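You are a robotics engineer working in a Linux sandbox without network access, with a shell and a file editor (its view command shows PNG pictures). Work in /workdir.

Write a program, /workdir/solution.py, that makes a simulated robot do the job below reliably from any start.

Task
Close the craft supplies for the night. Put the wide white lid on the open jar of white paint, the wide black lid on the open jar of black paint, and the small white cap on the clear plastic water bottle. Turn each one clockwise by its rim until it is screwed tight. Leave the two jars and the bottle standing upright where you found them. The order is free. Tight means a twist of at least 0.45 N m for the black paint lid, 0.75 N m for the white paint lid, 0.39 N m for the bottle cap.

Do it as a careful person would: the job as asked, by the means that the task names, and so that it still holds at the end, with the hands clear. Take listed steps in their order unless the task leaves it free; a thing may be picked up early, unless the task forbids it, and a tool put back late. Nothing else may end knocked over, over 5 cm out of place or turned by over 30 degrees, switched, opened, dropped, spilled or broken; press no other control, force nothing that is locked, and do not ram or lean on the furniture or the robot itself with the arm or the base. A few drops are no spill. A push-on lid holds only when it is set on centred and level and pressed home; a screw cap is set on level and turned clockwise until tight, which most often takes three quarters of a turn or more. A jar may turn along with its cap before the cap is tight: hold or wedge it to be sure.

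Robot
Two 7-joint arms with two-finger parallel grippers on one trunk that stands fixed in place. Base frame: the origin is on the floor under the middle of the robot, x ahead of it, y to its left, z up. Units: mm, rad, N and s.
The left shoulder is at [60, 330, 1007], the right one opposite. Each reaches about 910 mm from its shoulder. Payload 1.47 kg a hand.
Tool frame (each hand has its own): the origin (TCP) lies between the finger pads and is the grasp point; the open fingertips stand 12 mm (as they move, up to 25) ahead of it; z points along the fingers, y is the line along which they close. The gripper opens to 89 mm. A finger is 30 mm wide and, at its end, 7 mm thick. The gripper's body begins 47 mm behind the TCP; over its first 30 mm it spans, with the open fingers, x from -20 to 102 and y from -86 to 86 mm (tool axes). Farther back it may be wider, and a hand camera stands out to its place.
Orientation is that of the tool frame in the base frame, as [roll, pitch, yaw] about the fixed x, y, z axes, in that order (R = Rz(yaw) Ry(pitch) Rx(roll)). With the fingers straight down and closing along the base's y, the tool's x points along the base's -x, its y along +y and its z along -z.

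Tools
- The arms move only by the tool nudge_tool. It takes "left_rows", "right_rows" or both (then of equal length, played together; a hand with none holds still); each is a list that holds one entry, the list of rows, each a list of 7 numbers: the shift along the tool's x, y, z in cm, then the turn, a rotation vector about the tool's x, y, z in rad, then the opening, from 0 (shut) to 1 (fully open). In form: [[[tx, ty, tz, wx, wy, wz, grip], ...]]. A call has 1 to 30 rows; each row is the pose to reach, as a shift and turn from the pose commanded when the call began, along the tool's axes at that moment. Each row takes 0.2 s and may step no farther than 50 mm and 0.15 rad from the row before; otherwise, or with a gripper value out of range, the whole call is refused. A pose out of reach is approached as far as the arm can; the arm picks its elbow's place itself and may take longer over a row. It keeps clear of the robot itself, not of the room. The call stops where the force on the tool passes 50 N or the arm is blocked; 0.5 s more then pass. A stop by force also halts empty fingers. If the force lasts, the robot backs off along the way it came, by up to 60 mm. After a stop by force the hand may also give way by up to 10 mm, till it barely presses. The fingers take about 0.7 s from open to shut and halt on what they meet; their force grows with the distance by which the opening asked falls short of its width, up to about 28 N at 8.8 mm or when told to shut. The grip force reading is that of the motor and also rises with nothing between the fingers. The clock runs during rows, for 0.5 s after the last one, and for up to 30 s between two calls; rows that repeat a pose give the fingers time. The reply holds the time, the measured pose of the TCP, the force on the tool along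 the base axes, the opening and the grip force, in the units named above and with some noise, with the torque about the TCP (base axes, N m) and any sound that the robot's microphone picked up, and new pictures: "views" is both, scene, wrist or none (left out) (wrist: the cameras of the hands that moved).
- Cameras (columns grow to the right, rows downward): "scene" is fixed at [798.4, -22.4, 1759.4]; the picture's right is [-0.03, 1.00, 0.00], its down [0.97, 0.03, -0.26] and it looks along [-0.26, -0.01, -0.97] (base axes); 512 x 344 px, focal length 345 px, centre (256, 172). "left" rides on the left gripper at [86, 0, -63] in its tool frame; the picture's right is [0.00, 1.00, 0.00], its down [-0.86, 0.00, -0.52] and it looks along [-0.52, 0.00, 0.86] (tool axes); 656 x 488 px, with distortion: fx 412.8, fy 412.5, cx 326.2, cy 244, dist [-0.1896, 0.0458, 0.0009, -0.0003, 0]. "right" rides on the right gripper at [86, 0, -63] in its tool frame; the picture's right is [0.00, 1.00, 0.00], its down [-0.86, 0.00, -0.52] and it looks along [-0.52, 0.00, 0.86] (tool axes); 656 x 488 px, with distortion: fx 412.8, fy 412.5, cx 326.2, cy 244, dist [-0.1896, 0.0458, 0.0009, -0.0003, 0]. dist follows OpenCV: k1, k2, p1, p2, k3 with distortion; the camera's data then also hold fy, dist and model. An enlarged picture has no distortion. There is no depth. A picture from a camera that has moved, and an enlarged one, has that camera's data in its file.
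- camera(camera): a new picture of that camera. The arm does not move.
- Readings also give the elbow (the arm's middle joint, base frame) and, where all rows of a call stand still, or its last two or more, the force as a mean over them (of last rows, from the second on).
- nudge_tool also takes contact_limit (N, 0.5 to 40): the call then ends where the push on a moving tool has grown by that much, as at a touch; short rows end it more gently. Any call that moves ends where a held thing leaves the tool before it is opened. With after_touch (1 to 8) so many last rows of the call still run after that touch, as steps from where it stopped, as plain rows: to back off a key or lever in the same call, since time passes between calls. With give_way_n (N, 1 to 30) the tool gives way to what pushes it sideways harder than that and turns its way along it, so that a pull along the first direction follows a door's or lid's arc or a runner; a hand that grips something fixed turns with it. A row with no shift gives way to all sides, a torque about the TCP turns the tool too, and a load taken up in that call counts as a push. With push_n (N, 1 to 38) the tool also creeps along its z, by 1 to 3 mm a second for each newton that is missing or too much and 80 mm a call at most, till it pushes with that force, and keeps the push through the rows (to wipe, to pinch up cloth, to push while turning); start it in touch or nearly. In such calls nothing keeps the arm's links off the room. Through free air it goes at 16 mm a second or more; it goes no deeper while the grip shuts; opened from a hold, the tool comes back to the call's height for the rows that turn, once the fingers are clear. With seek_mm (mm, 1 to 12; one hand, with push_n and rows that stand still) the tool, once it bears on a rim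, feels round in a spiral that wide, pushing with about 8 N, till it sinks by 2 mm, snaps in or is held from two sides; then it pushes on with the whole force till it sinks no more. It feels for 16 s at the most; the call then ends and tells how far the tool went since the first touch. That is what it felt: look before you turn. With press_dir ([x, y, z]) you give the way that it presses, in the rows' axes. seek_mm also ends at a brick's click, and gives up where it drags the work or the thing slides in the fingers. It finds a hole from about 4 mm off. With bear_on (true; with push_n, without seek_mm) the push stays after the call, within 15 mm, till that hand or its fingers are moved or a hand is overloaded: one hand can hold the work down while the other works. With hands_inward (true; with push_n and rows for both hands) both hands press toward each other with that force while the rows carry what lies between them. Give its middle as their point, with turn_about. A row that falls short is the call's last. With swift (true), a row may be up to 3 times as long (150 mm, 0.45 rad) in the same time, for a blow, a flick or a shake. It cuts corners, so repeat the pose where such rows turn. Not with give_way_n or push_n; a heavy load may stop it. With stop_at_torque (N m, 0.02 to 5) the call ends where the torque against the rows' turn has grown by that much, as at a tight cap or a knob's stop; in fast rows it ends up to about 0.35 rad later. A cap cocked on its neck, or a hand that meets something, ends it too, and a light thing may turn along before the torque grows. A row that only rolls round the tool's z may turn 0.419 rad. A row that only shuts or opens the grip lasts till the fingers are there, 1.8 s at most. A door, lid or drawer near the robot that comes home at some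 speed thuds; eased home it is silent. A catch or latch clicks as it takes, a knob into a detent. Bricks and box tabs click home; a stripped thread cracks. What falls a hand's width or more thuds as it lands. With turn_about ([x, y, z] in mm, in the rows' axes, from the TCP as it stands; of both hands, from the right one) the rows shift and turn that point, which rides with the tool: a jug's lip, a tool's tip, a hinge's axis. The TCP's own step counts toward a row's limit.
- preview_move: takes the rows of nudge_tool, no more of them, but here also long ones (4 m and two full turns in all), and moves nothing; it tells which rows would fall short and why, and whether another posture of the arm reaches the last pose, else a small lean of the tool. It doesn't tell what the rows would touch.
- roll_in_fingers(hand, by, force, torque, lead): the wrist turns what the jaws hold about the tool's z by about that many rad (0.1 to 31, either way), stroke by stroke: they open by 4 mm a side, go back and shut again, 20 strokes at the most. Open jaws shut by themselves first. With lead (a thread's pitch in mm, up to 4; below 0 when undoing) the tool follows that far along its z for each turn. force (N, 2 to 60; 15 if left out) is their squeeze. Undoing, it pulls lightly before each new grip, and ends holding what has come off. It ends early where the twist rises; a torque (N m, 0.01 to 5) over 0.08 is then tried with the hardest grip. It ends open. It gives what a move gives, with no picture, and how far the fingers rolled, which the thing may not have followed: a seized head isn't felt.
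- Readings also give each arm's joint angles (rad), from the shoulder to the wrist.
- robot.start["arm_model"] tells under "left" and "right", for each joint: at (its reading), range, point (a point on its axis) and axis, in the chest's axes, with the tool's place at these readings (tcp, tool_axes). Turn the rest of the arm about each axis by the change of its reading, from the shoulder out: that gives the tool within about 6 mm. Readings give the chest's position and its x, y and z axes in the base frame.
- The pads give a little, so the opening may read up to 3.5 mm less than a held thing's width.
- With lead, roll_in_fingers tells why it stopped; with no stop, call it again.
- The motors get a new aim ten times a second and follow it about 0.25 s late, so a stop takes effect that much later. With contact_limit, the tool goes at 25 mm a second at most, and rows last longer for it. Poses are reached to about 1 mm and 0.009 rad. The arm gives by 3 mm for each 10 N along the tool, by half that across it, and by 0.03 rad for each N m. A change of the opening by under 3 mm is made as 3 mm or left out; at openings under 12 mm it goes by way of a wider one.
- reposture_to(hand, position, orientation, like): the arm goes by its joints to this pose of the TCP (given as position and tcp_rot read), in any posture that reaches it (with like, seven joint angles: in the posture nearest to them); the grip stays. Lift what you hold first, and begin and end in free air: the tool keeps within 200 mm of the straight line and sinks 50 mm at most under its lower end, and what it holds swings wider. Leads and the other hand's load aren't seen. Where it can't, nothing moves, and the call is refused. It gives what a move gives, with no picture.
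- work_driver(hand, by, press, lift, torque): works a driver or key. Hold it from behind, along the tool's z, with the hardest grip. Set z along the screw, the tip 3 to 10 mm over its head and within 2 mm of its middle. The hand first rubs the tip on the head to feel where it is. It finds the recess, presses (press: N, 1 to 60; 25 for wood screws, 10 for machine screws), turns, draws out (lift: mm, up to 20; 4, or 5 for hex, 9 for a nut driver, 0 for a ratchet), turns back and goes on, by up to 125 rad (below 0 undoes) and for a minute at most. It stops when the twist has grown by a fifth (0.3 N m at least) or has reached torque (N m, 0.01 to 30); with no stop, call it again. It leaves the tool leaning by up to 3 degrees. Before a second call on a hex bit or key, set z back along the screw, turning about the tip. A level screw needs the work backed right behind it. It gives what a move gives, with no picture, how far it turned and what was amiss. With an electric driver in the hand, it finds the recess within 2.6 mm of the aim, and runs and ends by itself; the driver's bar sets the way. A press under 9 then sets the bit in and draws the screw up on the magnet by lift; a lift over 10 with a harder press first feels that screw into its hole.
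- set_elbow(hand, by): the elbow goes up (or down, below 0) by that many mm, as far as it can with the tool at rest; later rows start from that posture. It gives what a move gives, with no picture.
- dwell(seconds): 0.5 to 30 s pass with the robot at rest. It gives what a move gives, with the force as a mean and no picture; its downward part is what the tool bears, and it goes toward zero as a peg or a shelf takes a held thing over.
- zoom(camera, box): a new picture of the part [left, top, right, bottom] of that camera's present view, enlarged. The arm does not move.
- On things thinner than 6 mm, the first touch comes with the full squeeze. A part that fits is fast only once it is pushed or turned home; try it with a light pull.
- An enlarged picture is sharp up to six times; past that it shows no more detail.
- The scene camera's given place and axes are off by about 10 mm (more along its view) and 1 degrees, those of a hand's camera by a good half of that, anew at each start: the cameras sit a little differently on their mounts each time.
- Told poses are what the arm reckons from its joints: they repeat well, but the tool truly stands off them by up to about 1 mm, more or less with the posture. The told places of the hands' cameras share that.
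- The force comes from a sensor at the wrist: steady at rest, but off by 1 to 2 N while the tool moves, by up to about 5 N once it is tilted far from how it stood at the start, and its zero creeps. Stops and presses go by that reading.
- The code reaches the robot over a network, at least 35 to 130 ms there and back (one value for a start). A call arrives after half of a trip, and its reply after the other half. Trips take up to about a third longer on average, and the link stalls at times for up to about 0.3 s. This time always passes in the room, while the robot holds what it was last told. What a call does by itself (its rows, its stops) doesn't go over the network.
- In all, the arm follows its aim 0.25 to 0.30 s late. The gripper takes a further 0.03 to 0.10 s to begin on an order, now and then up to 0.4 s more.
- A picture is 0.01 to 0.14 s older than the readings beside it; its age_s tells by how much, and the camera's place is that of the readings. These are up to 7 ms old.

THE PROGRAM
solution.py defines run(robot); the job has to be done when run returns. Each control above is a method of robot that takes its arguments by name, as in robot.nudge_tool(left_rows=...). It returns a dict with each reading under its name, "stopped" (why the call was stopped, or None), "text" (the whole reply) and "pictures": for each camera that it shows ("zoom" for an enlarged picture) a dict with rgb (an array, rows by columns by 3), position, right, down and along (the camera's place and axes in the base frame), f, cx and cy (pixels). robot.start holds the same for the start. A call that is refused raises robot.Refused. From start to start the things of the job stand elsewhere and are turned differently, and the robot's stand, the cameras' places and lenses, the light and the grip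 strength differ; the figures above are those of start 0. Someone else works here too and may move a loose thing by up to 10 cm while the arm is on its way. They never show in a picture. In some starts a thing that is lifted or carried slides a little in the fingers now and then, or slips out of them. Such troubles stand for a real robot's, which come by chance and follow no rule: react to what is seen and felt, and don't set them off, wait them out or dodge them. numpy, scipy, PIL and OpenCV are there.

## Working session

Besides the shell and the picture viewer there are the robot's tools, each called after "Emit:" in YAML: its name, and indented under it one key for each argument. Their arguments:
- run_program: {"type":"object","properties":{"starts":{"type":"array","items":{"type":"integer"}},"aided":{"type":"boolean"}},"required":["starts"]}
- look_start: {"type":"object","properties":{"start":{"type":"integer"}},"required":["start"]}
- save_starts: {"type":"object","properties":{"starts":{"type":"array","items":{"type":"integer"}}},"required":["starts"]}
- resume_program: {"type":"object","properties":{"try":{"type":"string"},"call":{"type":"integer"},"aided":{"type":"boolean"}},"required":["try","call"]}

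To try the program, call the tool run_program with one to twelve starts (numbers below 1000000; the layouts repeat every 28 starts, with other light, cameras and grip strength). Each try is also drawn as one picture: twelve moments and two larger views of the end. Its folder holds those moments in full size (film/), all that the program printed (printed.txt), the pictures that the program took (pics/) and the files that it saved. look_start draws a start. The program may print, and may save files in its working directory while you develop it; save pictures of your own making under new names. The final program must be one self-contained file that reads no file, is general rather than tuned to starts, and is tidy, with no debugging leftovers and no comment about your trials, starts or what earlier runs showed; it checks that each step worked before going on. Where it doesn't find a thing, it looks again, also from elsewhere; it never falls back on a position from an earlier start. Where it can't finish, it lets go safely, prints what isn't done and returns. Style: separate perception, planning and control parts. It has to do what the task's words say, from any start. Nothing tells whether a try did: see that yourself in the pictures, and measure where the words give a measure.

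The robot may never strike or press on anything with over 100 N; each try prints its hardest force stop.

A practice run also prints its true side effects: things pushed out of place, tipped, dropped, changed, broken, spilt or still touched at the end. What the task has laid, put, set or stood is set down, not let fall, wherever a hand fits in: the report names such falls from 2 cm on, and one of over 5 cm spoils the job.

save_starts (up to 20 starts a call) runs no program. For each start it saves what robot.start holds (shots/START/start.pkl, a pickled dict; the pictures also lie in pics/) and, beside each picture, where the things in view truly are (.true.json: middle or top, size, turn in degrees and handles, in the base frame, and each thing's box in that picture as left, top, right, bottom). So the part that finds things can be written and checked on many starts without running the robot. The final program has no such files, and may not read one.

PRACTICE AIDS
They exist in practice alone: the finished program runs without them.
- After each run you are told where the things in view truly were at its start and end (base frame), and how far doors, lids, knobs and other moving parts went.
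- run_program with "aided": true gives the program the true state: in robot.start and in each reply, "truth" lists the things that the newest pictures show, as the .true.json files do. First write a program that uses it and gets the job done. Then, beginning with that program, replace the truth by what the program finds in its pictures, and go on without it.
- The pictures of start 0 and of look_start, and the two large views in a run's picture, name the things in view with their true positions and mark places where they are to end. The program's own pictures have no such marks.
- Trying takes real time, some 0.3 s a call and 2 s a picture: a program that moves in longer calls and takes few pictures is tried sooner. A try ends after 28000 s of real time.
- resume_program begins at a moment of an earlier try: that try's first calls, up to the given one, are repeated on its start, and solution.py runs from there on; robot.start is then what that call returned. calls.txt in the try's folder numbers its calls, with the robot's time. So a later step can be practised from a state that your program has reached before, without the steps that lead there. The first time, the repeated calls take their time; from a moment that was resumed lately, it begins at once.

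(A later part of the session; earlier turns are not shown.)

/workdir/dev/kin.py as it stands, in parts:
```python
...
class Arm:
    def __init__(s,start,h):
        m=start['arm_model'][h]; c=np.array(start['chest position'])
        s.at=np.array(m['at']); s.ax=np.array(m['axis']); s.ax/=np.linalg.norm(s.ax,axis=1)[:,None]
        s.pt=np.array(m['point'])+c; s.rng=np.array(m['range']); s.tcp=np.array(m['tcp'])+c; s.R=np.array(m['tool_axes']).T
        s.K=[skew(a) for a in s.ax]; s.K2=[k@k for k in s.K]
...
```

View /workdir/tmp/m.png

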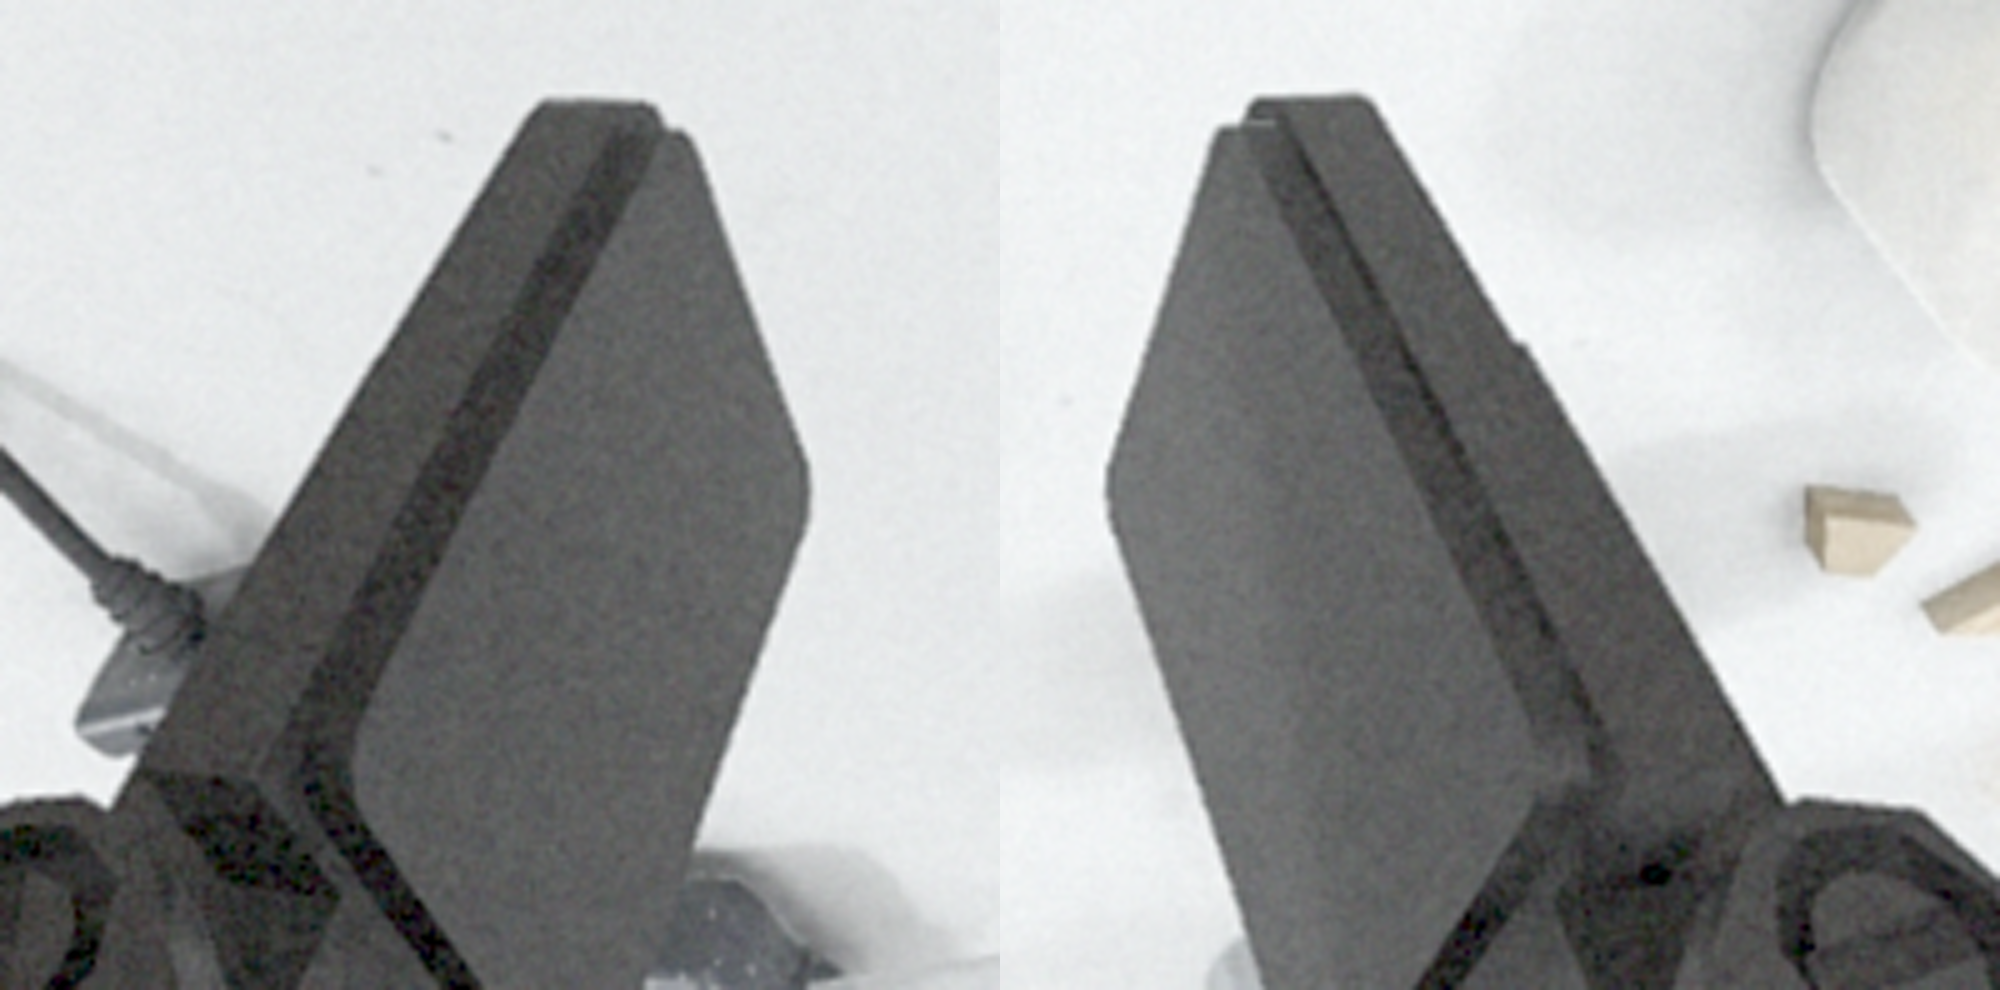

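View /workdir/tmp/m2.png

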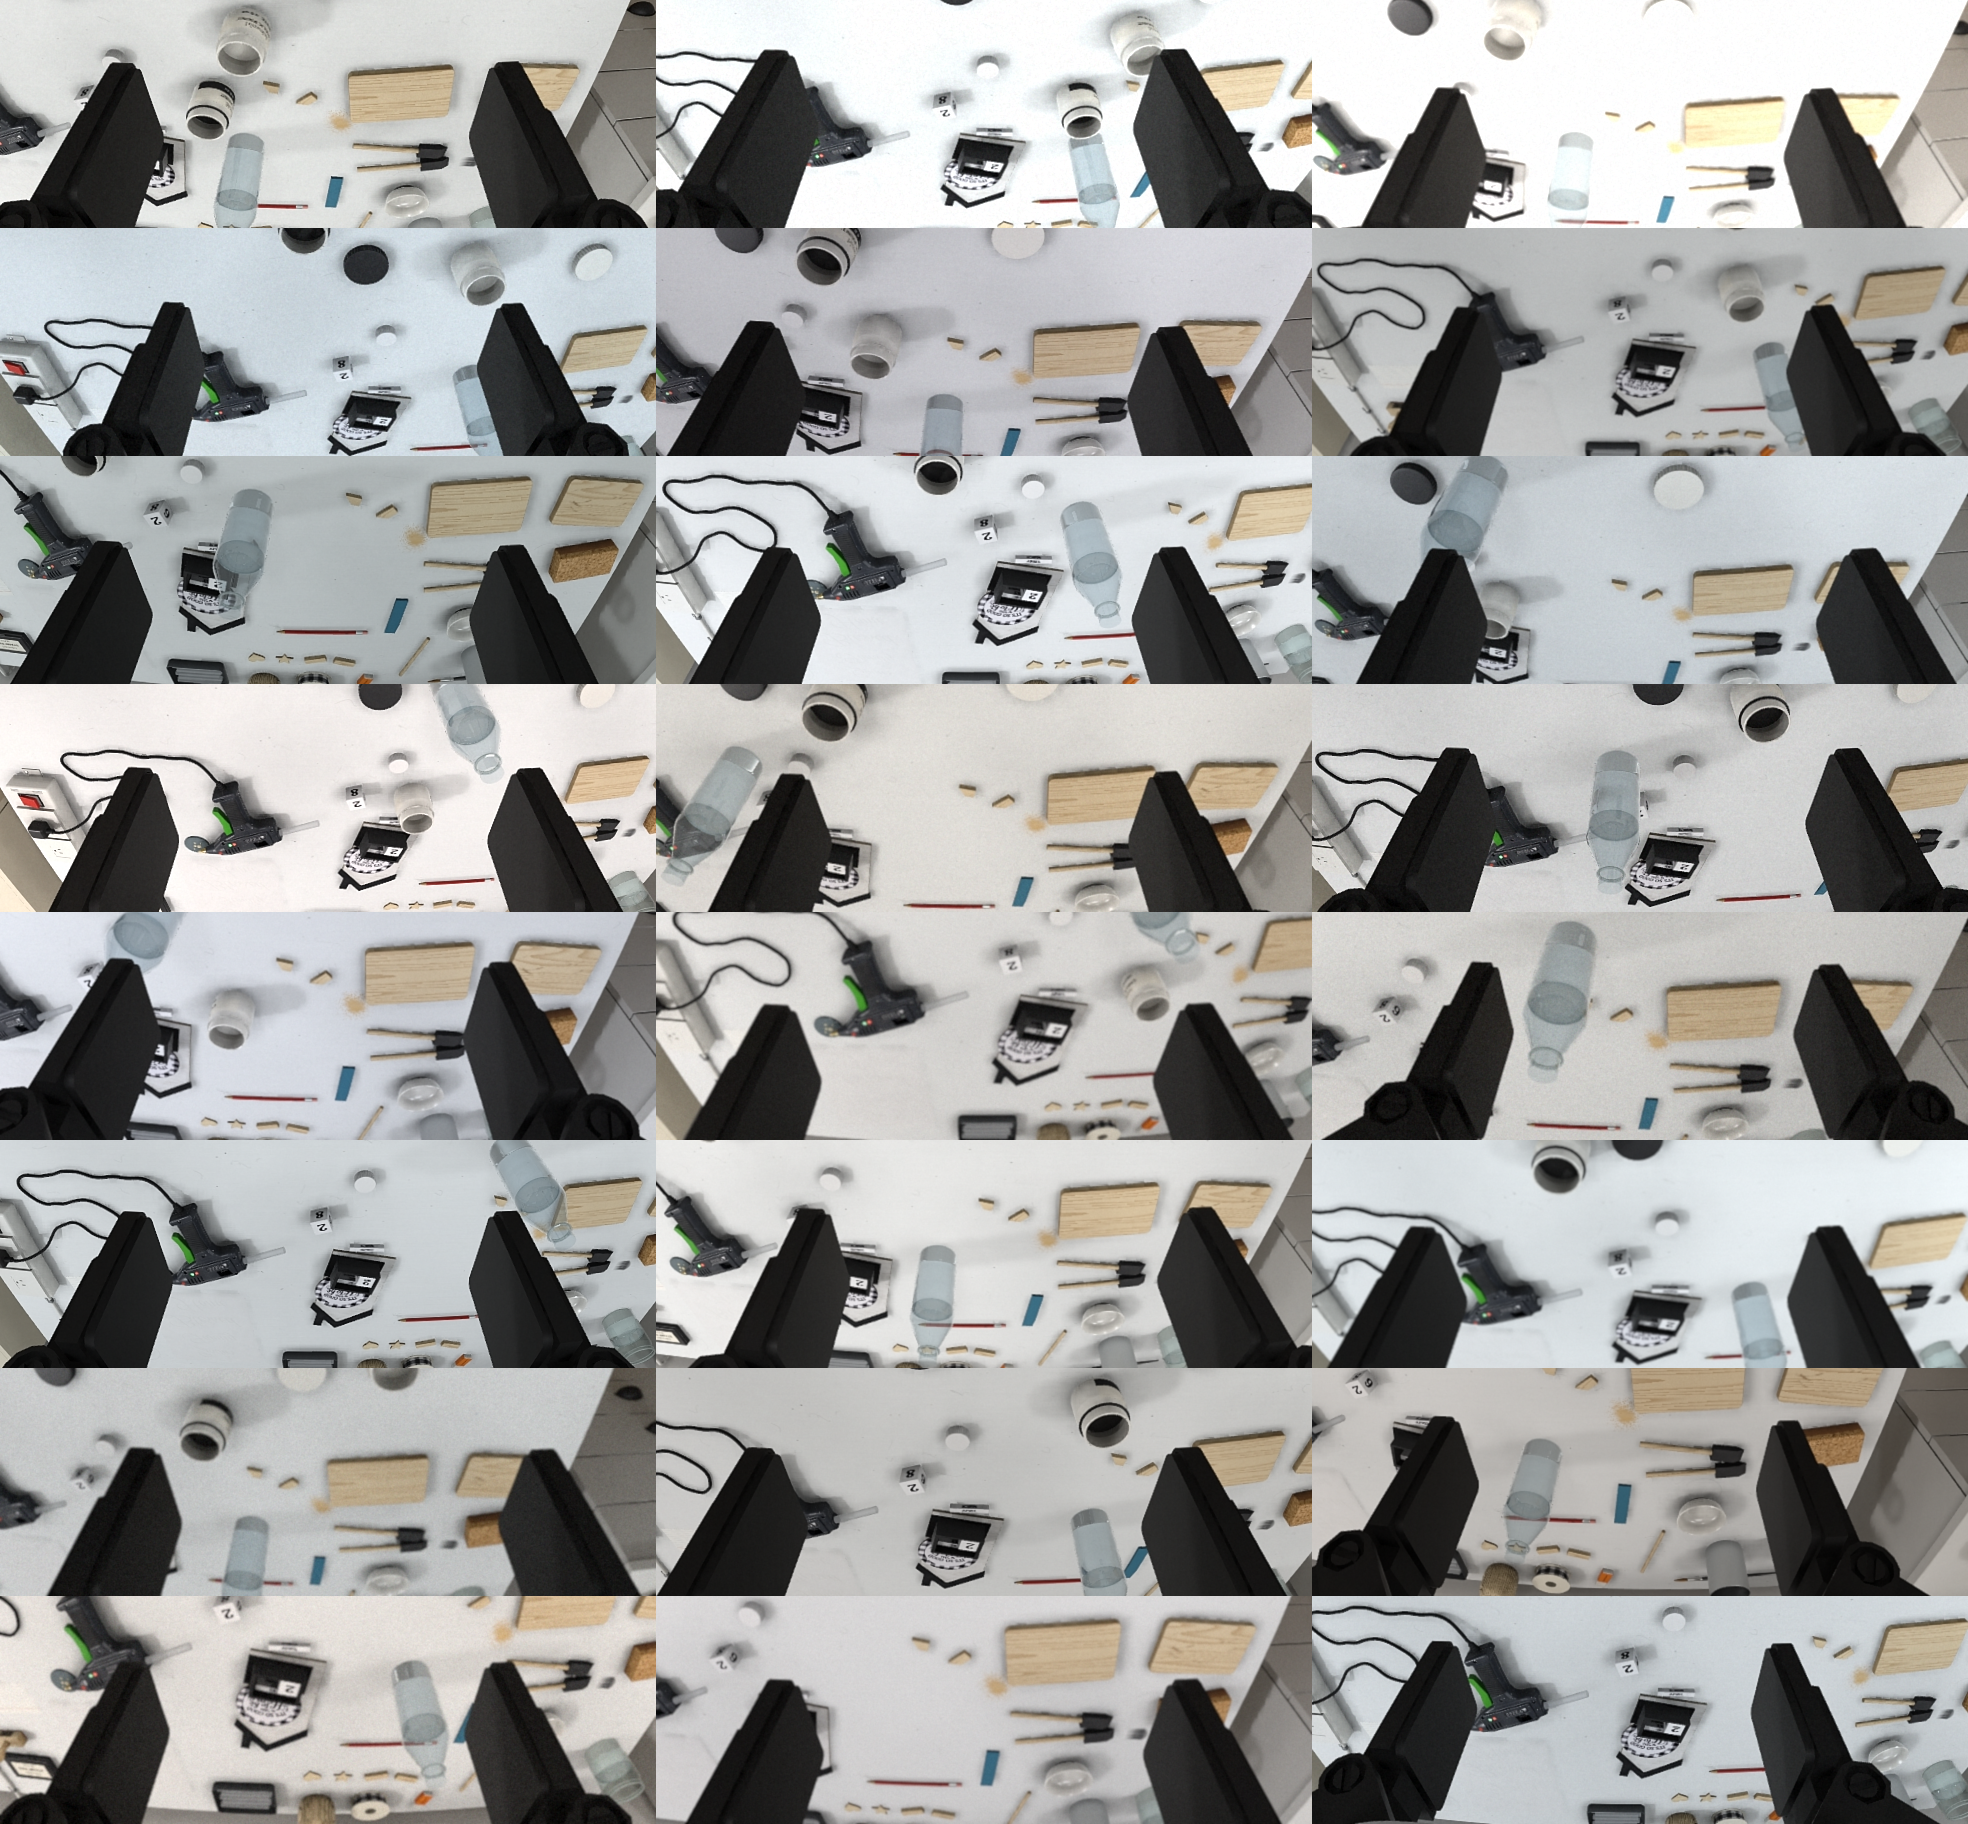

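```bash
cd /workdir; mkdir -p src; cat > src/00_head.py <<'E'
"""Screw the lids onto two paint jars and the cap onto a water bottle.

One hand holds a container on the table from the side while the other sets the
lid on and turns it by its rim, stroke by stroke, up to a measured twist.  A
container that cannot be worked on where it stands is carried to a free spot and
put back afterwards.

Units are mm, rad, N and N m.  A pose is [x, y, z, heading, tilt]: the TCP's
place, the bearing of the hand's camera side, and how far the fingers point below
the horizontal.  The fingers always close along a level line.
"""
from dataclasses import dataclass, field, replace
from itertools import product

import cv2
import numpy as np
from scipy.optimize import least_squares
from scipy.spatial import cKDTree
from scipy.spatial.transform import Rotation

HANDS = ("left", "right")
UP = np.array([0.0, 0.0, 1.0])
FULL_OPENING = 88.8
rad = np.radians


class Trouble(Exception):
    """A step did not go as planned."""


# =============================================================================
# The things of the job
# =============================================================================

@dataclass(frozen=True)
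class Shape:
    """A round thing; its outline is a stack of (radius, top height) cylinders."""
    outline: tuple

    @property
    def radius(self):
        return self.outline[0][0]

    @property
    def height(self):
        return self.outline[-1][1]


JAR = Shape(((31.0, 54.0), (27.3, 66.0)))
BOTTLE = Shape(((32.0, 140.0), (24.0, 160.0), (16.0, 188.0)))
LID = Shape(((30.3, 13.0),))
CAP = Shape(((16.0, 16.0),))


@dataclass(frozen=True)
class Job:
    container: str
    lid: str
    twist: float


SHAPES = {"black jar": JAR, "white jar": JAR, "bottle": BOTTLE,
          "black lid": LID, "white lid": LID, "cap": CAP}
JOBS = (Job("black jar", "black lid", 0.45),
        Job("white jar", "white lid", 0.75),
        Job("bottle", "cap", 0.39))


# =============================================================================
# Geometry
# =============================================================================

def other(hand):
    return HANDS[1 - HANDS.index(hand)]


def wrap(angle):
    return (angle + np.pi) % (2 * np.pi) - np.pi


def bearing(vector):
    return float(np.arctan2(vector[1], vector[0]))


def unit(vector):
    return vector / np.linalg.norm(vector, axis=-1, keepdims=True)


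def axes_of(heading, tilt):
    """The tool's axes as the columns of a matrix; also takes arrays."""
    ch, sh, ct, st = np.cos(heading), np.sin(heading), np.cos(tilt), np.sin(tilt)
    x = np.stack([ch * st, sh * st, ct + 0 * ch], -1)
    z = np.stack([ch * ct, sh * ct, -st + 0 * ch], -1)
    return np.stack([x, np.cross(z, x), z], -1)


def pose_at(point, in_tool, heading, tilt):
    """The pose that brings a point of the tool frame to a point of the room."""
    return np.r_[np.asarray(point) - axes_of(heading, tilt) @ in_tool, heading, tilt]


def shifted(pose, shift):
    return pose + np.r_[shift, 0.0, 0.0]


def backed(pose, distance):
    return shifted(pose, -distance * axes_of(*pose[3:])[:, 2])


def swung(pose, centre, angle):
    """The pose turned about the upright line through centre."""
    turn = Rotation.from_rotvec(angle * UP).as_matrix()[:2, :2]
    return np.r_[centre[:2] + turn @ (pose[:2] - centre[:2]), pose[2], pose[3] + angle, pose[4]]


def densify(waypoints, step=30.0, turn=0.12):
    """Poses in small steps along straight legs, without the first waypoint."""
    legs = []
    for a, b in zip(waypoints[:-1], waypoints[1:]):
        count = max(np.linalg.norm((b - a)[:3]) / step, np.linalg.norm((b - a)[3:]) / turn, 1)
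        legs.append(np.linspace(a, b, int(np.ceil(count)) + 1)[1:])
    return np.vstack(legs)


def fingertip(opening):
    """How far the fingertips stand ahead of the TCP: they move on an arc."""
    return float(np.sqrt(51.4 ** 2 - (opening / 2 - 10.3) ** 2) - 26.5)


E
cat > src/30_plan.py <<'E'
# =============================================================================
# Planning
# =============================================================================

class Arm:
    """An arm's kinematics.  It follows a path as the robot does: by least joint motion."""

    def __init__(self, start, hand):
        model = start["arm_model"][hand]
        chest, turn = np.array(start["chest position"]), np.array(start["chest axes"]).T
        self.zero = np.array(model["at"])
        self.limits = np.array(model["range"])
        self.axes = unit(np.array(model["axis"]) @ turn.T)
        self.points = np.array(model["point"]) @ turn.T + chest
        self.tcp = turn @ model["tcp"] + chest
        self.tool = turn @ np.array(model["tool_axes"]).T
        self.cross = np.cross(np.eye(3), self.axes[:, None, :])
        self.shoulder = self.points[0]
        self.side = np.sign(self.shoulder[1])
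        self.home = np.r_[self.shoulder + [270.0, 70.0 * self.side, 70.0], 0.0, rad(70)]
        self.home_joints = self.solve(np.array([0, -0.6, 0, 2.3, 0, 1.1, 0.0]), self.home, 60)[0]

    def frames(self, joints):
        """The TCP, the tool's axes, and each joint's axis and a point on it."""
        angle = (joints - self.zero)[:, None, None]
        turns = np.eye(3) + np.sin(angle) * self.cross + (1 - np.cos(angle)) * self.cross @ self.cross
        shifts = self.points - (turns @ self.points[:, :, None])[:, :, 0]
        turn, shift = np.eye(3), np.zeros(3)
        axes, points = np.empty((7, 3)), np.empty((7, 3))
        for i in range(7):
            axes[i], points[i] = turn @ self.axes[i], turn @ self.points[i] + shift
            turn, shift = turn @ turns[i], shift + turn @ shifts[i]
        return turn @ self.tcp + shift, turn @ self.tool, axes, points

    def solve(self, joints, pose, rounds=5):
        """The joints nearest to the given ones that reach the pose, with their frames."""
        goal = axes_of(*pose[3:])
        for _ in range(rounds):
            tcp, tool, axes, points = self.frames(joints)
            turn = goal @ tool.T
            error = np.r_[(pose[:3] - tcp) / 300, (turn - turn.T)[[2, 0, 1], [1, 2, 0]] / 2]
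            if np.abs(error).max() < 3e-3:
                return joints, axes, points
            arms = (tcp - points) / 300
            moves = axes[:, [1, 2, 0]] * arms[:, [2, 0, 1]] - axes[:, [2, 0, 1]] * arms[:, [1, 2, 0]]
            jacobian = np.hstack([moves, axes])
            step = jacobian @ np.linalg.solve(jacobian.T @ jacobian + 3e-4 * np.eye(6), error)
            joints = joints + step * min(1.0, 0.3 / np.abs(step).max())
        return None

    def follow(self, joints, poses):
        """The last joints and the spheres that the links sweep, or None if the arm can't."""
        swept = []
        for pose in poses:
            found = self.solve(joints, pose)
            if found is None or np.abs(found[0] - joints).max() > 0.45:
                return None
            joints = found[0]
            near_end = min((joints - self.limits[:, 0]).min(), (self.limits[:, 1] - joints).min())
            if near_end < 0.12 or joints[3] < 0.62:
                return None
            swept.append(link_spheres(*found[1:]))
        return joints, np.vstack(swept)

    def spheres(self, joints, opening):
        """The whole arm with its hand."""
        tcp, tool, axes, points = self.frames(joints)
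        hand = hand_spheres(opening)
        return np.vstack([link_spheres(axes, points), np.c_[hand[:, :3] @ tool.T + tcp, hand[:, 3]]])

    def radial(self, point):
        """The heading that points from the shoulder to the point."""
        return bearing(np.asarray(point)[:2] - self.shoulder[:2])


def link_spheres(axes, points):
    """Rows of [x, y, z, radius] that cover the links from the elbow to the flange."""
    elbow, wrist, flange = points[3], points[5], points[6]
    fore = wrist - elbow
    centres = [elbow, elbow + 0.25 * fore, elbow + 0.5 * fore, elbow + 0.75 * fore,
               wrist + 35 * axes[5], wrist - 35 * axes[5], (wrist + flange) / 2]
    return np.c_[centres, [70, 65, 75, 80, 52, 52, 58]]


def hand_spheres(opening):
    """Rows of [x, y, z, radius] in the tool frame that cover the gripper and its camera."""
    half, tip, knuckle = opening / 2, fingertip(opening), 48 + 0.34 * opening
    rows = []
    for side in (-1, 1):
        rows += [(x, side * (half + 3.5), tip - 3.5, 3.5) for x in (-11.5, -4, 4, 11.5)]
        rows += [(x, side * (half + 6.5), tip - back, 7) for x in (-8, 8) for back in (17, 30, 43)]
        rows += [(0, side * knuckle, -58, 11), (0, side * (half + 12 + knuckle) / 2, -42, 11)]
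        rows += [(x, side * y, -59, 13) for x in (-14, 14) for y in (13, 39)]
        rows += [(0, side * 23, z, radius) for z, radius in ((-78, 32), (-105, 34), (-130, 36))]
        rows += [(-50, side * 8, z, 9) for z in (-92, -111)]
    rows += [(0, 0, -165, 42), (0, 0, -190, 42), (94, 0, -83, 20), (72, 0, -102, 9), (52, 0, -114, 9)]
    return np.array(rows, float)


def placed(spheres, poses):
    """Spheres of the tool frame at each of the poses, as one list."""
    poses = np.atleast_2d(poses)
    centres = spheres[:, :3] @ axes_of(poses[:, 3], poses[:, 4]).transpose(0, 2, 1) + poses[:, None, :3]
    return np.c_[centres.reshape(-1, 3), np.tile(spheres[:, 3], len(poses))]


@dataclass(frozen=True)
class Grip:
    """How a hand takes an upright thing: its axis, at a height, lies at a point of the tool."""
    shape: Shape
    height: float
    tilt: float
    point: tuple
    opening: float
    standoff: float

    def pose(self, foot, heading):
        return pose_at(foot + self.height * UP, np.array(self.point), heading, self.tilt)

    def load(self):
        """Spheres in the tool frame that cover the held thing."""
        rows, bottom = [], 0.0
        for radius, top in self.shape.outline:
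            rows += [((radius - 6) * np.cos(a), (radius - 6) * np.sin(a), z - self.height, 6.5)
                     for z in np.linspace(bottom + 6.5, top - 6.5, int((top - bottom) / 30) + 2)
                     for a in np.linspace(0, 2 * np.pi, 10, endpoint=False)]
            bottom = top
        rows = np.array(rows)
        return np.c_[rows[:, :3] @ axes_of(0.0, self.tilt) + self.point, rows[:, 3]]

    def closed_hand(self):
        return hand_spheres(2 * self.shape.radius)


def lid_grip(shape, lean):
    """The pads' ends on the rim; the hand leans to its camera's side."""
    across = np.sign(lean) * min(7.0, abs(lean) * 25)
    dip = (15 - abs(across)) * np.sin(abs(lean))
    ahead = fingertip(2 * shape.radius) - (shape.height / 2 - 1.0 - dip) / np.cos(lean)
    return Grip(shape, shape.height / 2, np.pi / 2 + lean, (across, 0.0, ahead), 2 * shape.radius + 20, 65.0)


def body_grip(shape, height, tilt, ahead=10.0):
    return Grip(shape, height, rad(tilt), (0.0, 0.0, ahead), FULL_OPENING, 90.0)


HOLDS = {JAR: [body_grip(JAR, 30, 23, 12)],
         BOTTLE: [body_grip(BOTTLE, 95, 10), body_grip(BOTTLE, 75, 20)]}
CARRIES = {JAR: [body_grip(JAR, 36, tilt) for tilt in (90, 70, 50)] + [body_grip(JAR, 32, 30)],
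           BOTTLE: [body_grip(BOTTLE, 95, 10), body_grip(BOTTLE, 100, 30), body_grip(BOTTLE, 95, 20)]}
LEANS = {LID: [rad(20), rad(28)], CAP: [rad(20), rad(10)]}
HOVER = 28.0
CARRY_LIFT = 24.0


@dataclass
class Room:
    """What a moving hand has to keep clear of."""
    table: float
    feet: dict
    clutter: "Clutter"
    robot: np.ndarray = field(default_factory=lambda: np.zeros((0, 4)))

    def without(self, *names):
        return replace(self, feet={n: f for n, f in self.feet.items() if n not in names})

    def moved(self, name, foot):
        return replace(self, feet={**self.feet, name: foot})

    def beside(self, spheres):
        return replace(self, robot=spheres)

    def is_clear(self, spheres, margin, floor=-0.5):
        centres, radii = spheres[:, :3], spheres[:, 3]
        heights = centres[:, 2] - self.table
        if (heights - radii).min() < floor:
            return False
        for name, foot in self.feet.items():
            distances = np.hypot(*(centres[:, :2] - foot[:2]).T)
            for radius, top in SHAPES[name].outline:
                top += foot[2] - self.table + 3
                gaps = np.hypot(np.maximum(distances - radius, 0), np.maximum(heights - top, 0))
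                if (gaps - radii).min() < margin:
                    return False
        if (self.clutter.gaps(centres[:, :2], heights) - radii).min() < margin:
            return False
        if len(self.robot):
            low, high = self.robot[:, :3].min(0) - 170, self.robot[:, :3].max(0) + 170
            near = spheres[((centres > low) & (centres < high)).all(1)]
            gaps = cdist(near[:, :3], self.robot[:, :3]) - near[:, 3:] - self.robot[:, 3]
            fingers = (near[:, 3:] < 8) & (self.robot[:, 3] < 8)
            if (gaps < np.where(fingers, 0.0, max(margin, 12.0))).any():
                return False
        return True


@dataclass
class Route:
    """Waypoints that an arm can follow, and the joints with which it arrives."""
    waypoints: list
    joints: np.ndarray


def check_route(arm, joints, waypoints, body, room, margin, floor=-0.5):
    """The route, if the arm can follow it with the given spheres at its tool, else None."""
    poses = densify(waypoints, 20.0)
    if not room.is_clear(placed(body, poses), margin, floor):
        return None
    followed = arm.follow(joints, densify(waypoints))
    if followed is None or not room.is_clear(followed[1], 12.0, 5.0):
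        return None
    return Route(list(waypoints), followed[0])


def find_route(arm, joints, start, goal, body, room, level=False):
    """A way between two poses: straight, over a higher level or round by the side."""
    def at_height(pose, z):
        return np.r_[pose[:2], max(z, pose[2]), pose[3:]]

    def detours():
        yield []
        top, middle = max(start[2], goal[2]), (start + goal) / 2
        if not level:
            for rise in (0, 50, 110, 180):
                yield [at_height(start, top + rise), at_height(goal, top + rise)]
                yield [at_height(goal, goal[2] + rise + 40)]
            for back, rise in product((70, 140), (30, 110)):
                yield [shifted(backed(goal, back), rise * UP)]
                yield [shifted(backed(start, back), rise * UP)]
        for distance, angle in product((70, 140, 210), np.arange(8) * np.pi / 4):
            aside = distance * np.array([np.cos(angle), np.sin(angle), 0])
            yield [shifted(middle, aside)]
            yield [shifted(start, aside), shifted(goal, aside)]
            yield [shifted(start, aside)]
            yield [shifted(goal, aside)]

    ends = placed(body, [start, goal])
    margins = [m for m in (22.0, 12.0, 5.0) if room.is_clear(ends, m)]
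    for margin in margins[:2]:
        for vias in detours():
            route = check_route(arm, joints, [start, *vias, goal], body, room, margin)
            if route:
                return route
    return None


def plan_approach(arm, joints, start, grip, name, heading, room):
    """The route to the standoff before a thing and the joints at the grasp, or None."""
    grasp = grip.pose(room.feet[name], heading)
    standoff, hand = backed(grasp, grip.standoff), hand_spheres(grip.opening)
    if not (within_reach(arm, grasp) and within_reach(arm, standoff)
            and room.without(name).is_clear(placed(hand, densify([standoff, grasp], 15.0)), 6.0)):
        return None
    route = find_route(arm, joints, start, standoff, hand, room)
    closing = route and check_route(arm, route.joints, [standoff, grasp], hand, room.without(name), 6.0)
    return closing and (route, closing.joints)


def within_reach(arm, pose):
    """A quick test on the wrist's distance from the shoulder."""
    along = axes_of(*pose[3:])[:, 2]
    behind = pose[:3] - 247 * along - arm.shoulder
    lengthwise = behind @ along
    sideways = np.linalg.norm(behind - lengthwise * along)
    return 170 < np.hypot(lengthwise, sideways - 76) < 643


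def headings_about(middle, spread, step=15):
    """Headings round the given one, the nearest first."""
    return [middle + rad(d) for d in sorted(range(-spread, spread + 1, step), key=abs)]


@dataclass
class Closing:
    """How a container gets its lid: who holds it and how, and how the other hand works."""
    holder: str
    hold: Grip
    hold_heading: float
    grip: Grip
    stroke: tuple
    pick_heading: float


@dataclass
class Carry:
    hand: str
    grip: Grip
    headings: tuple


class Planner:
    def __init__(self, start):
        self.arms = {hand: Arm(start, hand) for hand in HANDS}

    def with_other_home(self, room, hand):
        arm = self.arms[other(hand)]
        return room.beside(arm.spheres(arm.home_joints, FULL_OPENING))

    def nearer_first(self, point):
        return sorted(HANDS, key=lambda hand: np.linalg.norm(point[:2] - self.arms[hand].shoulder[:2]))

    def from_home(self, hand, grip, name, heading, room):
        arm = self.arms[hand]
        return plan_approach(arm, arm.home_joints, arm.home, grip, name, heading, room)

    def plan_closing(self, job, room):
        """A way to close the container where it stands, or None."""
        foot, shape = room.feet[job.container], SHAPES[job.container]
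        for turner in self.nearer_first(room.feet[job.lid]):
            holder = other(turner)
            arm = self.arms[holder]
            leans = [lean for lean in LEANS[SHAPES[job.lid]]
                     if self.strokes_in_reach(turner, job, lean, foot)]
            if not leans:
                continue
            for hold, heading in product(HOLDS[shape], headings_about(-arm.side * rad(70), 60)):
                held = self.from_home(holder, hold, job.container, heading, self.with_other_home(room, holder))
                if not held:
                    continue
                beside = room.beside(arm.spheres(held[1], 2 * shape.radius))
                for lean in leans:
                    found = self.plan_turning(turner, job, lid_grip(SHAPES[job.lid], lean), heading, beside)
                    if found:
                        return Closing(holder, hold, heading, *found)
        return None

    def strokes_in_reach(self, hand, job, lean, foot):
        arm, grip = self.arms[hand], lid_grip(SHAPES[job.lid], lean)
        above = foot + (SHAPES[job.container].height + HOVER) * UP
        return any(within_reach(arm, grip.pose(above, arm.side * rad(a))) for a in (40, 70, 100))

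    def plan_turning(self, hand, job, grip, opposite, room):
        """The lid's grip, the stroke's first and last heading, and the heading for the pick."""
        arm, foot = self.arms[hand], room.feet[job.container]
        rim = foot + SHAPES[job.container].height * UP
        seat = rim - (SHAPES[job.lid].height - 2.5) * UP
        hand_open, free = hand_spheres(grip.opening), room.without(job.container, job.lid)
        for sweep, middle in product((rad(80), rad(55), rad(35)), headings_about(opposite, 30)):
            first, last = middle + sweep / 2, middle - sweep / 2
            stroke = [grip.pose(seat, heading) for heading in np.linspace(first, last, 9)]
            hover = grip.pose(rim + HOVER * UP, first)
            away = [backed(pose, 45.0) for pose in stroke]
            if not (all(within_reach(arm, pose) for pose in [hover, *stroke, *away])
                    and free.is_clear(placed(hand_open, [hover, *stroke, *away]), 10.0)):
                continue
            entry = find_route(arm, arm.home_joints, arm.home, hover, hand_open, room.without(job.lid))
            if not (entry and check_route(arm, entry.joints, [hover, *stroke], hand_open, free, 10.0)):
                continue
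            for heading in self.pick_headings(hand, room.feet[job.lid], first):
                picked = self.from_home(hand, grip, job.lid, heading, room)
                start = grip.pose(room.feet[job.lid], heading)
                route = picked and plan_lid_carry(arm, picked[1], start, hover, grip, room.without(job.lid))
                if route and check_route(arm, route.joints, [hover, *stroke], hand_open, free, 10.0):
                    return grip, (first, last), heading
        return None

    def pick_headings(self, hand, foot, then):
        middle = self.arms[hand].radial(foot)
        return sorted(headings_about(middle, 150), key=lambda heading: abs(heading - then))

    def plan_carry(self, name, spot, room):
        """A way to take a container to a spot, which also serves to bring it back, or None."""
        foot = room.feet[name]
        for grip, hand in product(CARRIES[SHAPES[name]], self.nearer_first((foot + spot) / 2)):
            arm, clear = self.arms[hand], self.with_other_home(room, hand)
            for heading in headings_about(arm.radial(foot), 90):
                picked = self.from_home(hand, grip, name, heading, clear)
                if not picked:
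                    continue
                for end in (heading + rad(turn) for turn in (0, 25, -25, 50, -50)):
                    if (self.from_home(hand, grip, name, end, clear.moved(name, spot))
                            and plan_level_carry(arm, picked[1], grip.pose(foot, heading),
                                                 grip.pose(spot, end), grip, clear.without(name))):
                        return Carry(hand, grip, (heading, end))
        return None

    def free_spots(self, name, room):
        """Bare places between the arms, those with most room and shortest way first."""
        spots = []
        for x, y in product(np.arange(420.0, 621, 40), np.arange(-160.0, 161, 40)):
            spot = np.array([x, y, room.table])
            gap = min([np.linalg.norm((foot - spot)[:2]) - SHAPES[n].radius
                       for n, foot in room.feet.items() if n != name]
                      + [room.clutter.bare_radius(spot)])
            way = np.linalg.norm(spot - room.feet[name])
            if gap > 55 and way > 30:
                spots.append((0.3 * way + 0.2 * abs(y) - min(gap, 130), tuple(spot)))
        return [np.array(spot) for _, spot in sorted(spots)]

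    def plan_work_spot(self, job, room):
        """A spot where the container can be closed, and how it gets there, or None."""
        for spot in self.free_spots(job.container, room):
            if self.plan_closing(job, room.moved(job.container, spot)):
                carry = self.plan_carry(job.container, spot, room)
                if carry:
                    return spot, carry
        return None


def plan_lid_carry(arm, joints, start, goal, grip, room):
    """From the table straight up, then on to the goal with the lid in the fingers."""
    body = np.vstack([grip.closed_hand(), grip.load()])
    raised = shifted(start, 40.0 * UP)
    lift = check_route(arm, joints, [start, raised], body, room, 4.0)
    route = lift and find_route(arm, lift.joints, raised, goal, body, room)
    return route and Route([start, *route.waypoints], route.joints)


def plan_level_carry(arm, joints, start, goal, grip, room):
    """Low over the table, round whatever stands in the way."""
    body = np.vstack([grip.closed_hand(), grip.load()])
    raised, above = shifted(start, CARRY_LIFT * UP), shifted(goal, CARRY_LIFT * UP)
    lift = check_route(arm, joints, [start, raised], body, room, 4.0)
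    route = lift and find_route(arm, lift.joints, raised, above, body, room, level=True)
    down = route and check_route(arm, route.joints, [above, goal], body, room, 4.0)
    return down and Route([start, *route.waypoints, goal], down.joints)


E
sed -i 's/^from scipy.spatial import cKDTree/from scipy.spatial.distance import cdist/' src/00_head.py
cat > dev/fake.py <<'E'
class Clutter:
    """ground-truth stand-in: boxes relative to the black lid"""
    def __init__(s,lid):
        o=np.array(lid[:2])-[530,-220]; s.o=o
        s.items=[(745,-245,20,30),(719,41,14,10),(745,93,17,10),(819,-168,30,12),(834,-362,70,35),(900,-195,70,48),(980,-200,60,12),(735,195,62,14),(735,265,62,14),(735,430,80,14),(866,245,60,14)]
    def gaps(s,xy,h):
        g=np.full(len(h),1e3)
        for x,y,r,t in s.items:
            d=np.hypot(*(xy-s.o-[x,y]).T); g=np.minimum(g,np.hypot(np.maximum(d-r,0),np.maximum(h-t,0)))
        return g
    def bare_radius(s,spot):
        return min(s.gaps(spot[None,:2],np.zeros(1))[0],spot[0]-(s.o[0]+400))
E
cat > dev/layouts.py <<'E'
import json,pickle,numpy as np
NAMES={'white paint jar':'white jar','black paint jar':'black jar','water bottle':'bottle','white paint lid':'white lid','black paint lid':'black lid','bottle cap':'cap'}
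def layout(s):
    th={}
    for k in (s%28,s%28+28):
        for c in ['scene','left','right']:
            try:
                for t in json.load(open(f'/workdir/shots/{k}/pics/000_{c}.true.json'))['things']:
                    if t['name'] in NAMES: th[NAMES[t['name']]]=np.array([*t['centre'][:2],760.])
            except FileNotFoundError: pass
    if 'black lid' not in th: th['black lid']=th['white lid']-[0,340,0]
    th['white lid']=th['black lid']+[0,340,0]; th['cap']=th['black lid']+[140,40,0]
    return th
E
cat > tmp/p1.py <<'E'
import sys,time; sys.path.insert(0,'dev')
from layouts import *
exec(open('src/00_head.py').read()+open('src/30_plan.py').read()+open('dev/fake.py').read())
np.set_printoptions(precision=2,suppress=True,linewidth=200)
st=pickle.load(open('shots/0/start.pkl','rb'))
P=Planner(st)
for h in HANDS: print(P.arms[h].home,P.arms[h].home_joints)
for s in map(int,sys.argv[1:]):
    feet=layout(s); room=Room(760.,feet,Clutter(feet['black lid']))
    for job in JOBS:
        t=time.time(); c=P.plan_closing(job,room); msg=''
        if not c:
            w=P.plan_work_spot(job,room)
            if w: msg=f'carry to {w[0][:2]} {w[1].hand} tilt {np.degrees(w[1].grip.tilt):.0f} {np.degrees(w[1].headings)}'; c=P.plan_closing(job,room.moved(job.container,w[0]))
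        print(s,job.container,feet[job.container][:2],msg, c and f'hold {c.holder} {np.degrees(c.hold_heading):.0f} t{np.degrees(c.hold.tilt):.0f} lean {np.degrees(c.grip.tilt)-90:.0f} stroke {np.degrees(c.stroke)} pick {np.degrees(c.pick_heading):.0f}', f'{time.time()-t:.1f}s',flush=True)
        room=room.without(job.lid)
E
export OMP_NUM_THREADS=1; timeout 550 python3 tmp/p1.py 0 1 2 3 4 5
```

```text
[ 330.17  399.99 1076.9     0.      1.22] [-0.08 -1.01 -0.16  2.58 -0.08  1.23 -0.17]
[ 330.03 -400.01 1076.9     0.      1.22] [-0.08 -1.01 -0.16  2.58 -0.08  1.23 -0.17]
0 black jar [736. -43.] carry to [500. -40.] right tilt 70 [23.01 23.01] hold left -70 t23 lean 20 stroke [-52.5 -87.5] pick -47 0.5s
0 white jar [611.  20.]  hold right 70 t23 lean 20 stroke [87.5 52.5] pick 81 0.0s
0 bottle [855. -10.] carry to [540. 160.] left tilt 10 [-38.16 -38.16] hold left -70 t10 lean 20 stroke [ -57.5 -112.5] pick -61 7.3s
1 black jar [ 491. -250.]  hold left -40 t23 lean 20 stroke [-22.5 -57.5] pick -28 0.8s
1 white jar [576. -21.]  hold right 55 t23 lean 20 stroke [72.5 37.5] pick 73 0.0s
1 bottle [837.  32.] carry to [620. 120.] left tilt 10 [-20.99 -20.99] hold left -70 t10 lean 20 stroke [ -82.5 -117.5] pick -88 0.3s
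2 black jar [535.   6.]  hold left -70 t23 lean 20 stroke [-52.5 -87.5] pick -51 0.1s
2 white jar [697.  38.] carry to [620.  80.] left tilt 90 [-24.63 -24.63] hold left -115 t23 lean 28 stroke [ -97.5 -132.5] pick 169 1.3s
2 bottle [873. 121.] carry to [580. 160.] left tilt 10 [-14.42 -14.42] hold left -70 t10 lean 20 stroke [ -82.5 -117.5] pick -83 0.4s
3 black jar [ 564. -205.]  hold right 85 t23 lean 20 stroke [102.5  67.5] pick 43 0.2s
3 white jar [498. -23.]  hold right 70 t23 lean 20 stroke [87.5 52.5] pick 90 0.1s
3 bottle [683.  -3.]  hold left -85 t10 lean 20 stroke [ -97.5 -132.5] pick -81 0.1s
4 black jar [467. -47.]  None 6.4s
4 white jar [802. -47.] carry to [620. 120.] right tilt 70 [20.88 20.88] hold right 10 t23 lean 20 stroke [27.5 -7.5] pick 33 1.1s
4 bottle [565. -20.]  hold left -70 t10 lean 20 stroke [ -30. -110.] pick -84 0.1s
5 black jar [549. -49.]  hold left -100 t23 lean 20 stroke [ -82.5 -117.5] pick -86 0.1s
5 white jar [421.  39.]  hold right 70 t23 lean 20 stroke [87.5 52.5] pick 86 0.1s
5 bottle [ 674. -223.] carry to [ 580. -160.] right tilt 10 [9.89 9.89] hold left -10 t10 lean 20 stroke [ 30. -50.] pick -42 2.0s
```

```bash
cd /workdir; cat > src/40_ctrl.py <<'E'
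# =============================================================================
# Control
# =============================================================================

class Hands:
    """Moves the hands along poses and keeps the newest readings."""

    def __init__(self, robot):
        self.robot = robot
        self.readings = dict(robot.start)
        self.opening = {hand: FULL_OPENING for hand in HANDS}
        self.heading = {hand: 0.0 for hand in HANDS}

    def note(self, reply):
        self.readings.update(reply)
        return reply

    def frame(self, hand):
        return (np.array(self.readings[f"{hand}_position"], float),
                Rotation.from_euler("xyz", self.readings[f"{hand}_tcp_rot"]).as_matrix())

    def pose(self, hand):
        position, tool = self.frame(hand)
        heading = np.arctan2(tool[0, 1], -tool[1, 1])
        heading = self.heading[hand] + wrap(heading - self.heading[hand])
        return np.r_[position, heading, np.arctan2(-tool[2, 2], tool[2, 0])]

    def joints(self, hand):
        return np.array(self.readings[f"{hand}_joint angles"], float)

    def width(self, hand):
        return float(self.readings[f"{hand}_width"])

    def force(self, hand):
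        return np.array(self.readings[f"{hand}_ft_force"], float)

    def torque(self, hand):
        return np.array(self.readings[f"{hand}_wrist_torque"], float)

    def play(self, hand, poses, **options):
        """One call of rows; tells whether it was stopped."""
        position, tool = self.frame(hand)
        poses = np.atleast_2d(poses)
        turns = Rotation.from_matrix(tool.T @ axes_of(poses[:, 3], poses[:, 4])).as_rotvec()
        rows = np.c_[(poses[:, :3] - position) @ tool / 10, turns,
                     np.full(len(poses), self.opening[hand] / FULL_OPENING)]
        reply = self.note(self.robot.nudge_tool(**{f"{hand}_rows": [rows.tolist()]}, **options))
        self.heading[hand] = poses[-1, 3]
        return bool(reply["stopped"])

    def move(self, hand, waypoints, step=30.0, turn=0.12):
        """Through the waypoints, with a short halt at each so that no corner is cut."""
        corners = [self.pose(hand), *waypoints]
        poses = np.vstack([np.vstack([densify(leg, step, turn), leg[1]])
                           for leg in zip(corners[:-1], corners[1:])])
        for part in np.array_split(poses, int(np.ceil(len(poses) / 24))):
            if self.play(hand, part):
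                raise Trouble(f"the {hand} hand was stopped: {self.readings['stopped']}")
            if np.linalg.norm((self.pose(hand) - part[-1])[:3]) > 8:
                raise Trouble(f"the {hand} hand fell short of its aim")

    def feel(self, hand, goal, limit, step=4.0):
        """Slowly toward the goal; tells whether the hand met something."""
        poses = densify([self.pose(hand), goal], step)
        return any(self.play(hand, part, contact_limit=limit)
                   for part in np.array_split(poses, int(np.ceil(len(poses) / 30))))

    def rest(self, hand, rows=3, **options):
        rows = [[0.0] * 6 + [self.opening[hand] / FULL_OPENING]] * rows
        return self.note(self.robot.nudge_tool(**{f"{hand}_rows": [rows]}, **options))

    def set_opening(self, hand, opening):
        self.opening[hand] = opening
        self.rest(hand)

    def reposture(self, hand, pose, joints):
        orientation = Rotation.from_matrix(axes_of(*pose[3:])).as_euler("xyz")
        self.note(self.robot.reposture_to(hand=hand, position=pose[:3].tolist(),
                                          orientation=orientation.tolist(), like=joints.tolist()))
        self.heading[hand] = pose[3]


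E
cat > dev/util.py <<'E'
import pickle
np.set_printoptions(precision=2,suppress=True,linewidth=220)
NAMES={'white paint jar':'white jar','black paint jar':'black jar','water bottle':'bottle','white paint lid':'white lid','black paint lid':'black lid','bottle cap':'cap'}
def things(rep): return rep['truth']['things'] if isinstance(rep['truth'],dict) else rep['truth']
def true_feet(rep):
    th={NAMES[t['name']]:np.array([*t['centre'][:2],t['foot_top_z'][0]]) for t in things(rep) if t['name'] in NAMES}
    if 'black lid' not in th: th['black lid']=th['white lid']-[0,340,0]
    th.setdefault('white lid',th['black lid']+[0,340,0]); th.setdefault('cap',th['black lid']+[140,40,0])
    return th
def tell(robot,names,cam='scene'):
    rep=robot.camera(camera=cam)
    for t in things(rep):
        if NAMES.get(t['name']) in names: print('      TRUE',t['name'],t['centre'],t['yaw'],t['tilt'],t['foot_top_z'])
    return rep
def show(H,tag,h):
    l=H.readings; p=H.pose(h)
    print(tag,h,'t',l['time_s'],p[:3],np.degrees(p[3:]),'F',l[h+'_ft_force'],'T',l[h+'_wrist_torque'],'w',l[h+'_width'],'gf',l[h+'_grip_force'],'stop',(l['stopped'] or '')[:70], [v for k,v in l.items() if 'sound' in k])
def keep(H,name,rep):
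    pickle.dump({**rep,'state':{k:v for k,v in H.readings.items() if k!='pictures'}},open(name+'.pkl','wb'))
def twist(H,h,c):
    return H.torque(h)[2]+np.cross((H.frame(h)[0]-c)/1000,H.force(h))[2]
E
cat > dev/e5.py <<'E'
def run(robot):
    H=Hands(robot); P=Planner(robot.start); feet=true_feet(robot.start); room=Room(760.,feet,Clutter(feet['black lid']))
    for h in HANDS:
        H.reposture(h,P.arms[h].home,P.arms[h].home_joints); show(H,'home',h); print(H.joints(h),P.arms[h].home_joints)
    for job in JOBS:
        c=P.plan_closing(job,room)
        if not c: print('skip',job); continue
        h=c.holder; t=other(h); foot=feet[job.container]; shape=SHAPES[job.container]; lid=SHAPES[job.lid]
        print('=====',job,h,np.degrees(c.hold_heading),np.degrees(c.stroke),np.degrees(c.grip.tilt))
        route,q=P.from_home(h,c.hold,job.container,c.hold_heading,P.with_other_home(room,h))
        H.move(h,route.waypoints[1:]); keep(H,job.container+'_pre',robot.camera(camera=h))
        print('met',H.feel(h,c.hold.pose(foot,c.hold_heading),4,8)); H.set_opening(h,0); show(H,'held',h); print(H.joints(h),q)
        keep(H,job.container+'_held',tell(robot,[job.container],h))
        beside=room.beside(P.arms[h].spheres(H.joints(h),62))
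        g=c.grip; route,q=P.from_home(t,g,job.lid,c.pick_heading,beside); H.opening[t]=g.opening
        H.move(t,route.waypoints[1:]); keep(H,job.lid+'_pre',robot.camera(camera=t))
        start=g.pose(feet[job.lid],c.pick_heading)
        print('met',H.feel(t,start,3,8)); H.set_opening(t,0); show(H,'lid',t)
        rim=foot+shape.height*UP; hover=g.pose(rim+HOVER*UP,c.stroke[0])
        route=plan_lid_carry(P.arms[t],H.joints(t),start,hover,g,beside.without(job.lid))
        H.move(t,route.waypoints[1:]); show(H,'hover',t); keep(H,job.lid+'_hover',tell(robot,[job.lid,job.container],t))
        H.move(t,[g.pose(rim+6*UP,c.stroke[0])]); z0=g.pose(rim,c.stroke[0])[2]
        print('met',H.feel(t,g.pose(rim-14*UP,c.stroke[0]),3,2)); show(H,'touch',t); print('depth',z0-H.pose(t)[2])
        H.play(t,[shifted(H.pose(t),-2*UP)]*3); show(H,'push',t); print('depth',z0-H.pose(t)[2])
        tell(robot,[job.lid,job.container],t)
        total=0; done=0
        for s in range(24):
            sweep=c.stroke[0]-c.stroke[1]; p0=H.pose(t); n=int(sweep/0.08)+1
            stop=H.play(t,[shifted(swung(p0,foot,-sweep*k/n),-0.3*k/n*UP) for k in range(1,n+1)],stop_at_torque=job.twist*0.6)
            total+=p0[3]-H.pose(t)[3]
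            show(H,' turn %.0f tw %.2f %.2f depth %.1f'%(np.degrees(total),twist(H,t,foot),twist(H,h,foot),z0-H.pose(t)[2]),t)
            if stop:
                tell(robot,[job.lid,job.container],t)
                for k in range(12):
                    p0=H.pose(t); H.play(t,[swung(p0,foot,-0.025)]*3); total+=p0[3]-H.pose(t)[3]
                    show(H,'   inc %.1f tw %.2f %.2f'%(np.degrees(total),twist(H,t,foot),twist(H,h,foot)),t)
                    if k%4==3: tell(robot,[job.lid,job.container],t)
                break
            if s%4==0: tell(robot,[job.lid,job.container],t)
            H.set_opening(t,2*lid.radius+12); p0=H.pose(t)
            H.play(t,[swung(p0,foot,(c.stroke[0]-p0[3])*k/n) for k in range(1,n+1)]); H.set_opening(t,0)
        H.set_opening(t,g.opening); H.move(t,[backed(H.pose(t),50)]); keep(H,job.lid+'_done',tell(robot,[job.lid,job.container],t))
        room=room.without(job.lid); beside=beside.without(job.lid)
        a=P.arms[t]; H.move(t,find_route(a,H.joints(t),H.pose(t),a.home,hand_spheres(g.opening),beside).waypoints[1:]); H.opening[t]=FULL_OPENING
        H.set_opening(h,FULL_OPENING); H.move(h,[backed(H.pose(h),90)],15)
        a=P.arms[h]; H.move(h,find_route(a,H.joints(h),H.pose(h),a.home,hand_spheres(88),P.with_other_home(room,h)).waypoints[1:])
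        for h in HANDS: print(H.joints(h)); H.reposture(h,P.arms[h].home,P.arms[h].home_joints)
E
cat src/00_head.py src/30_plan.py src/40_ctrl.py dev/fake.py dev/util.py dev/e5.py > solution.py
```

```text
(no output)
```

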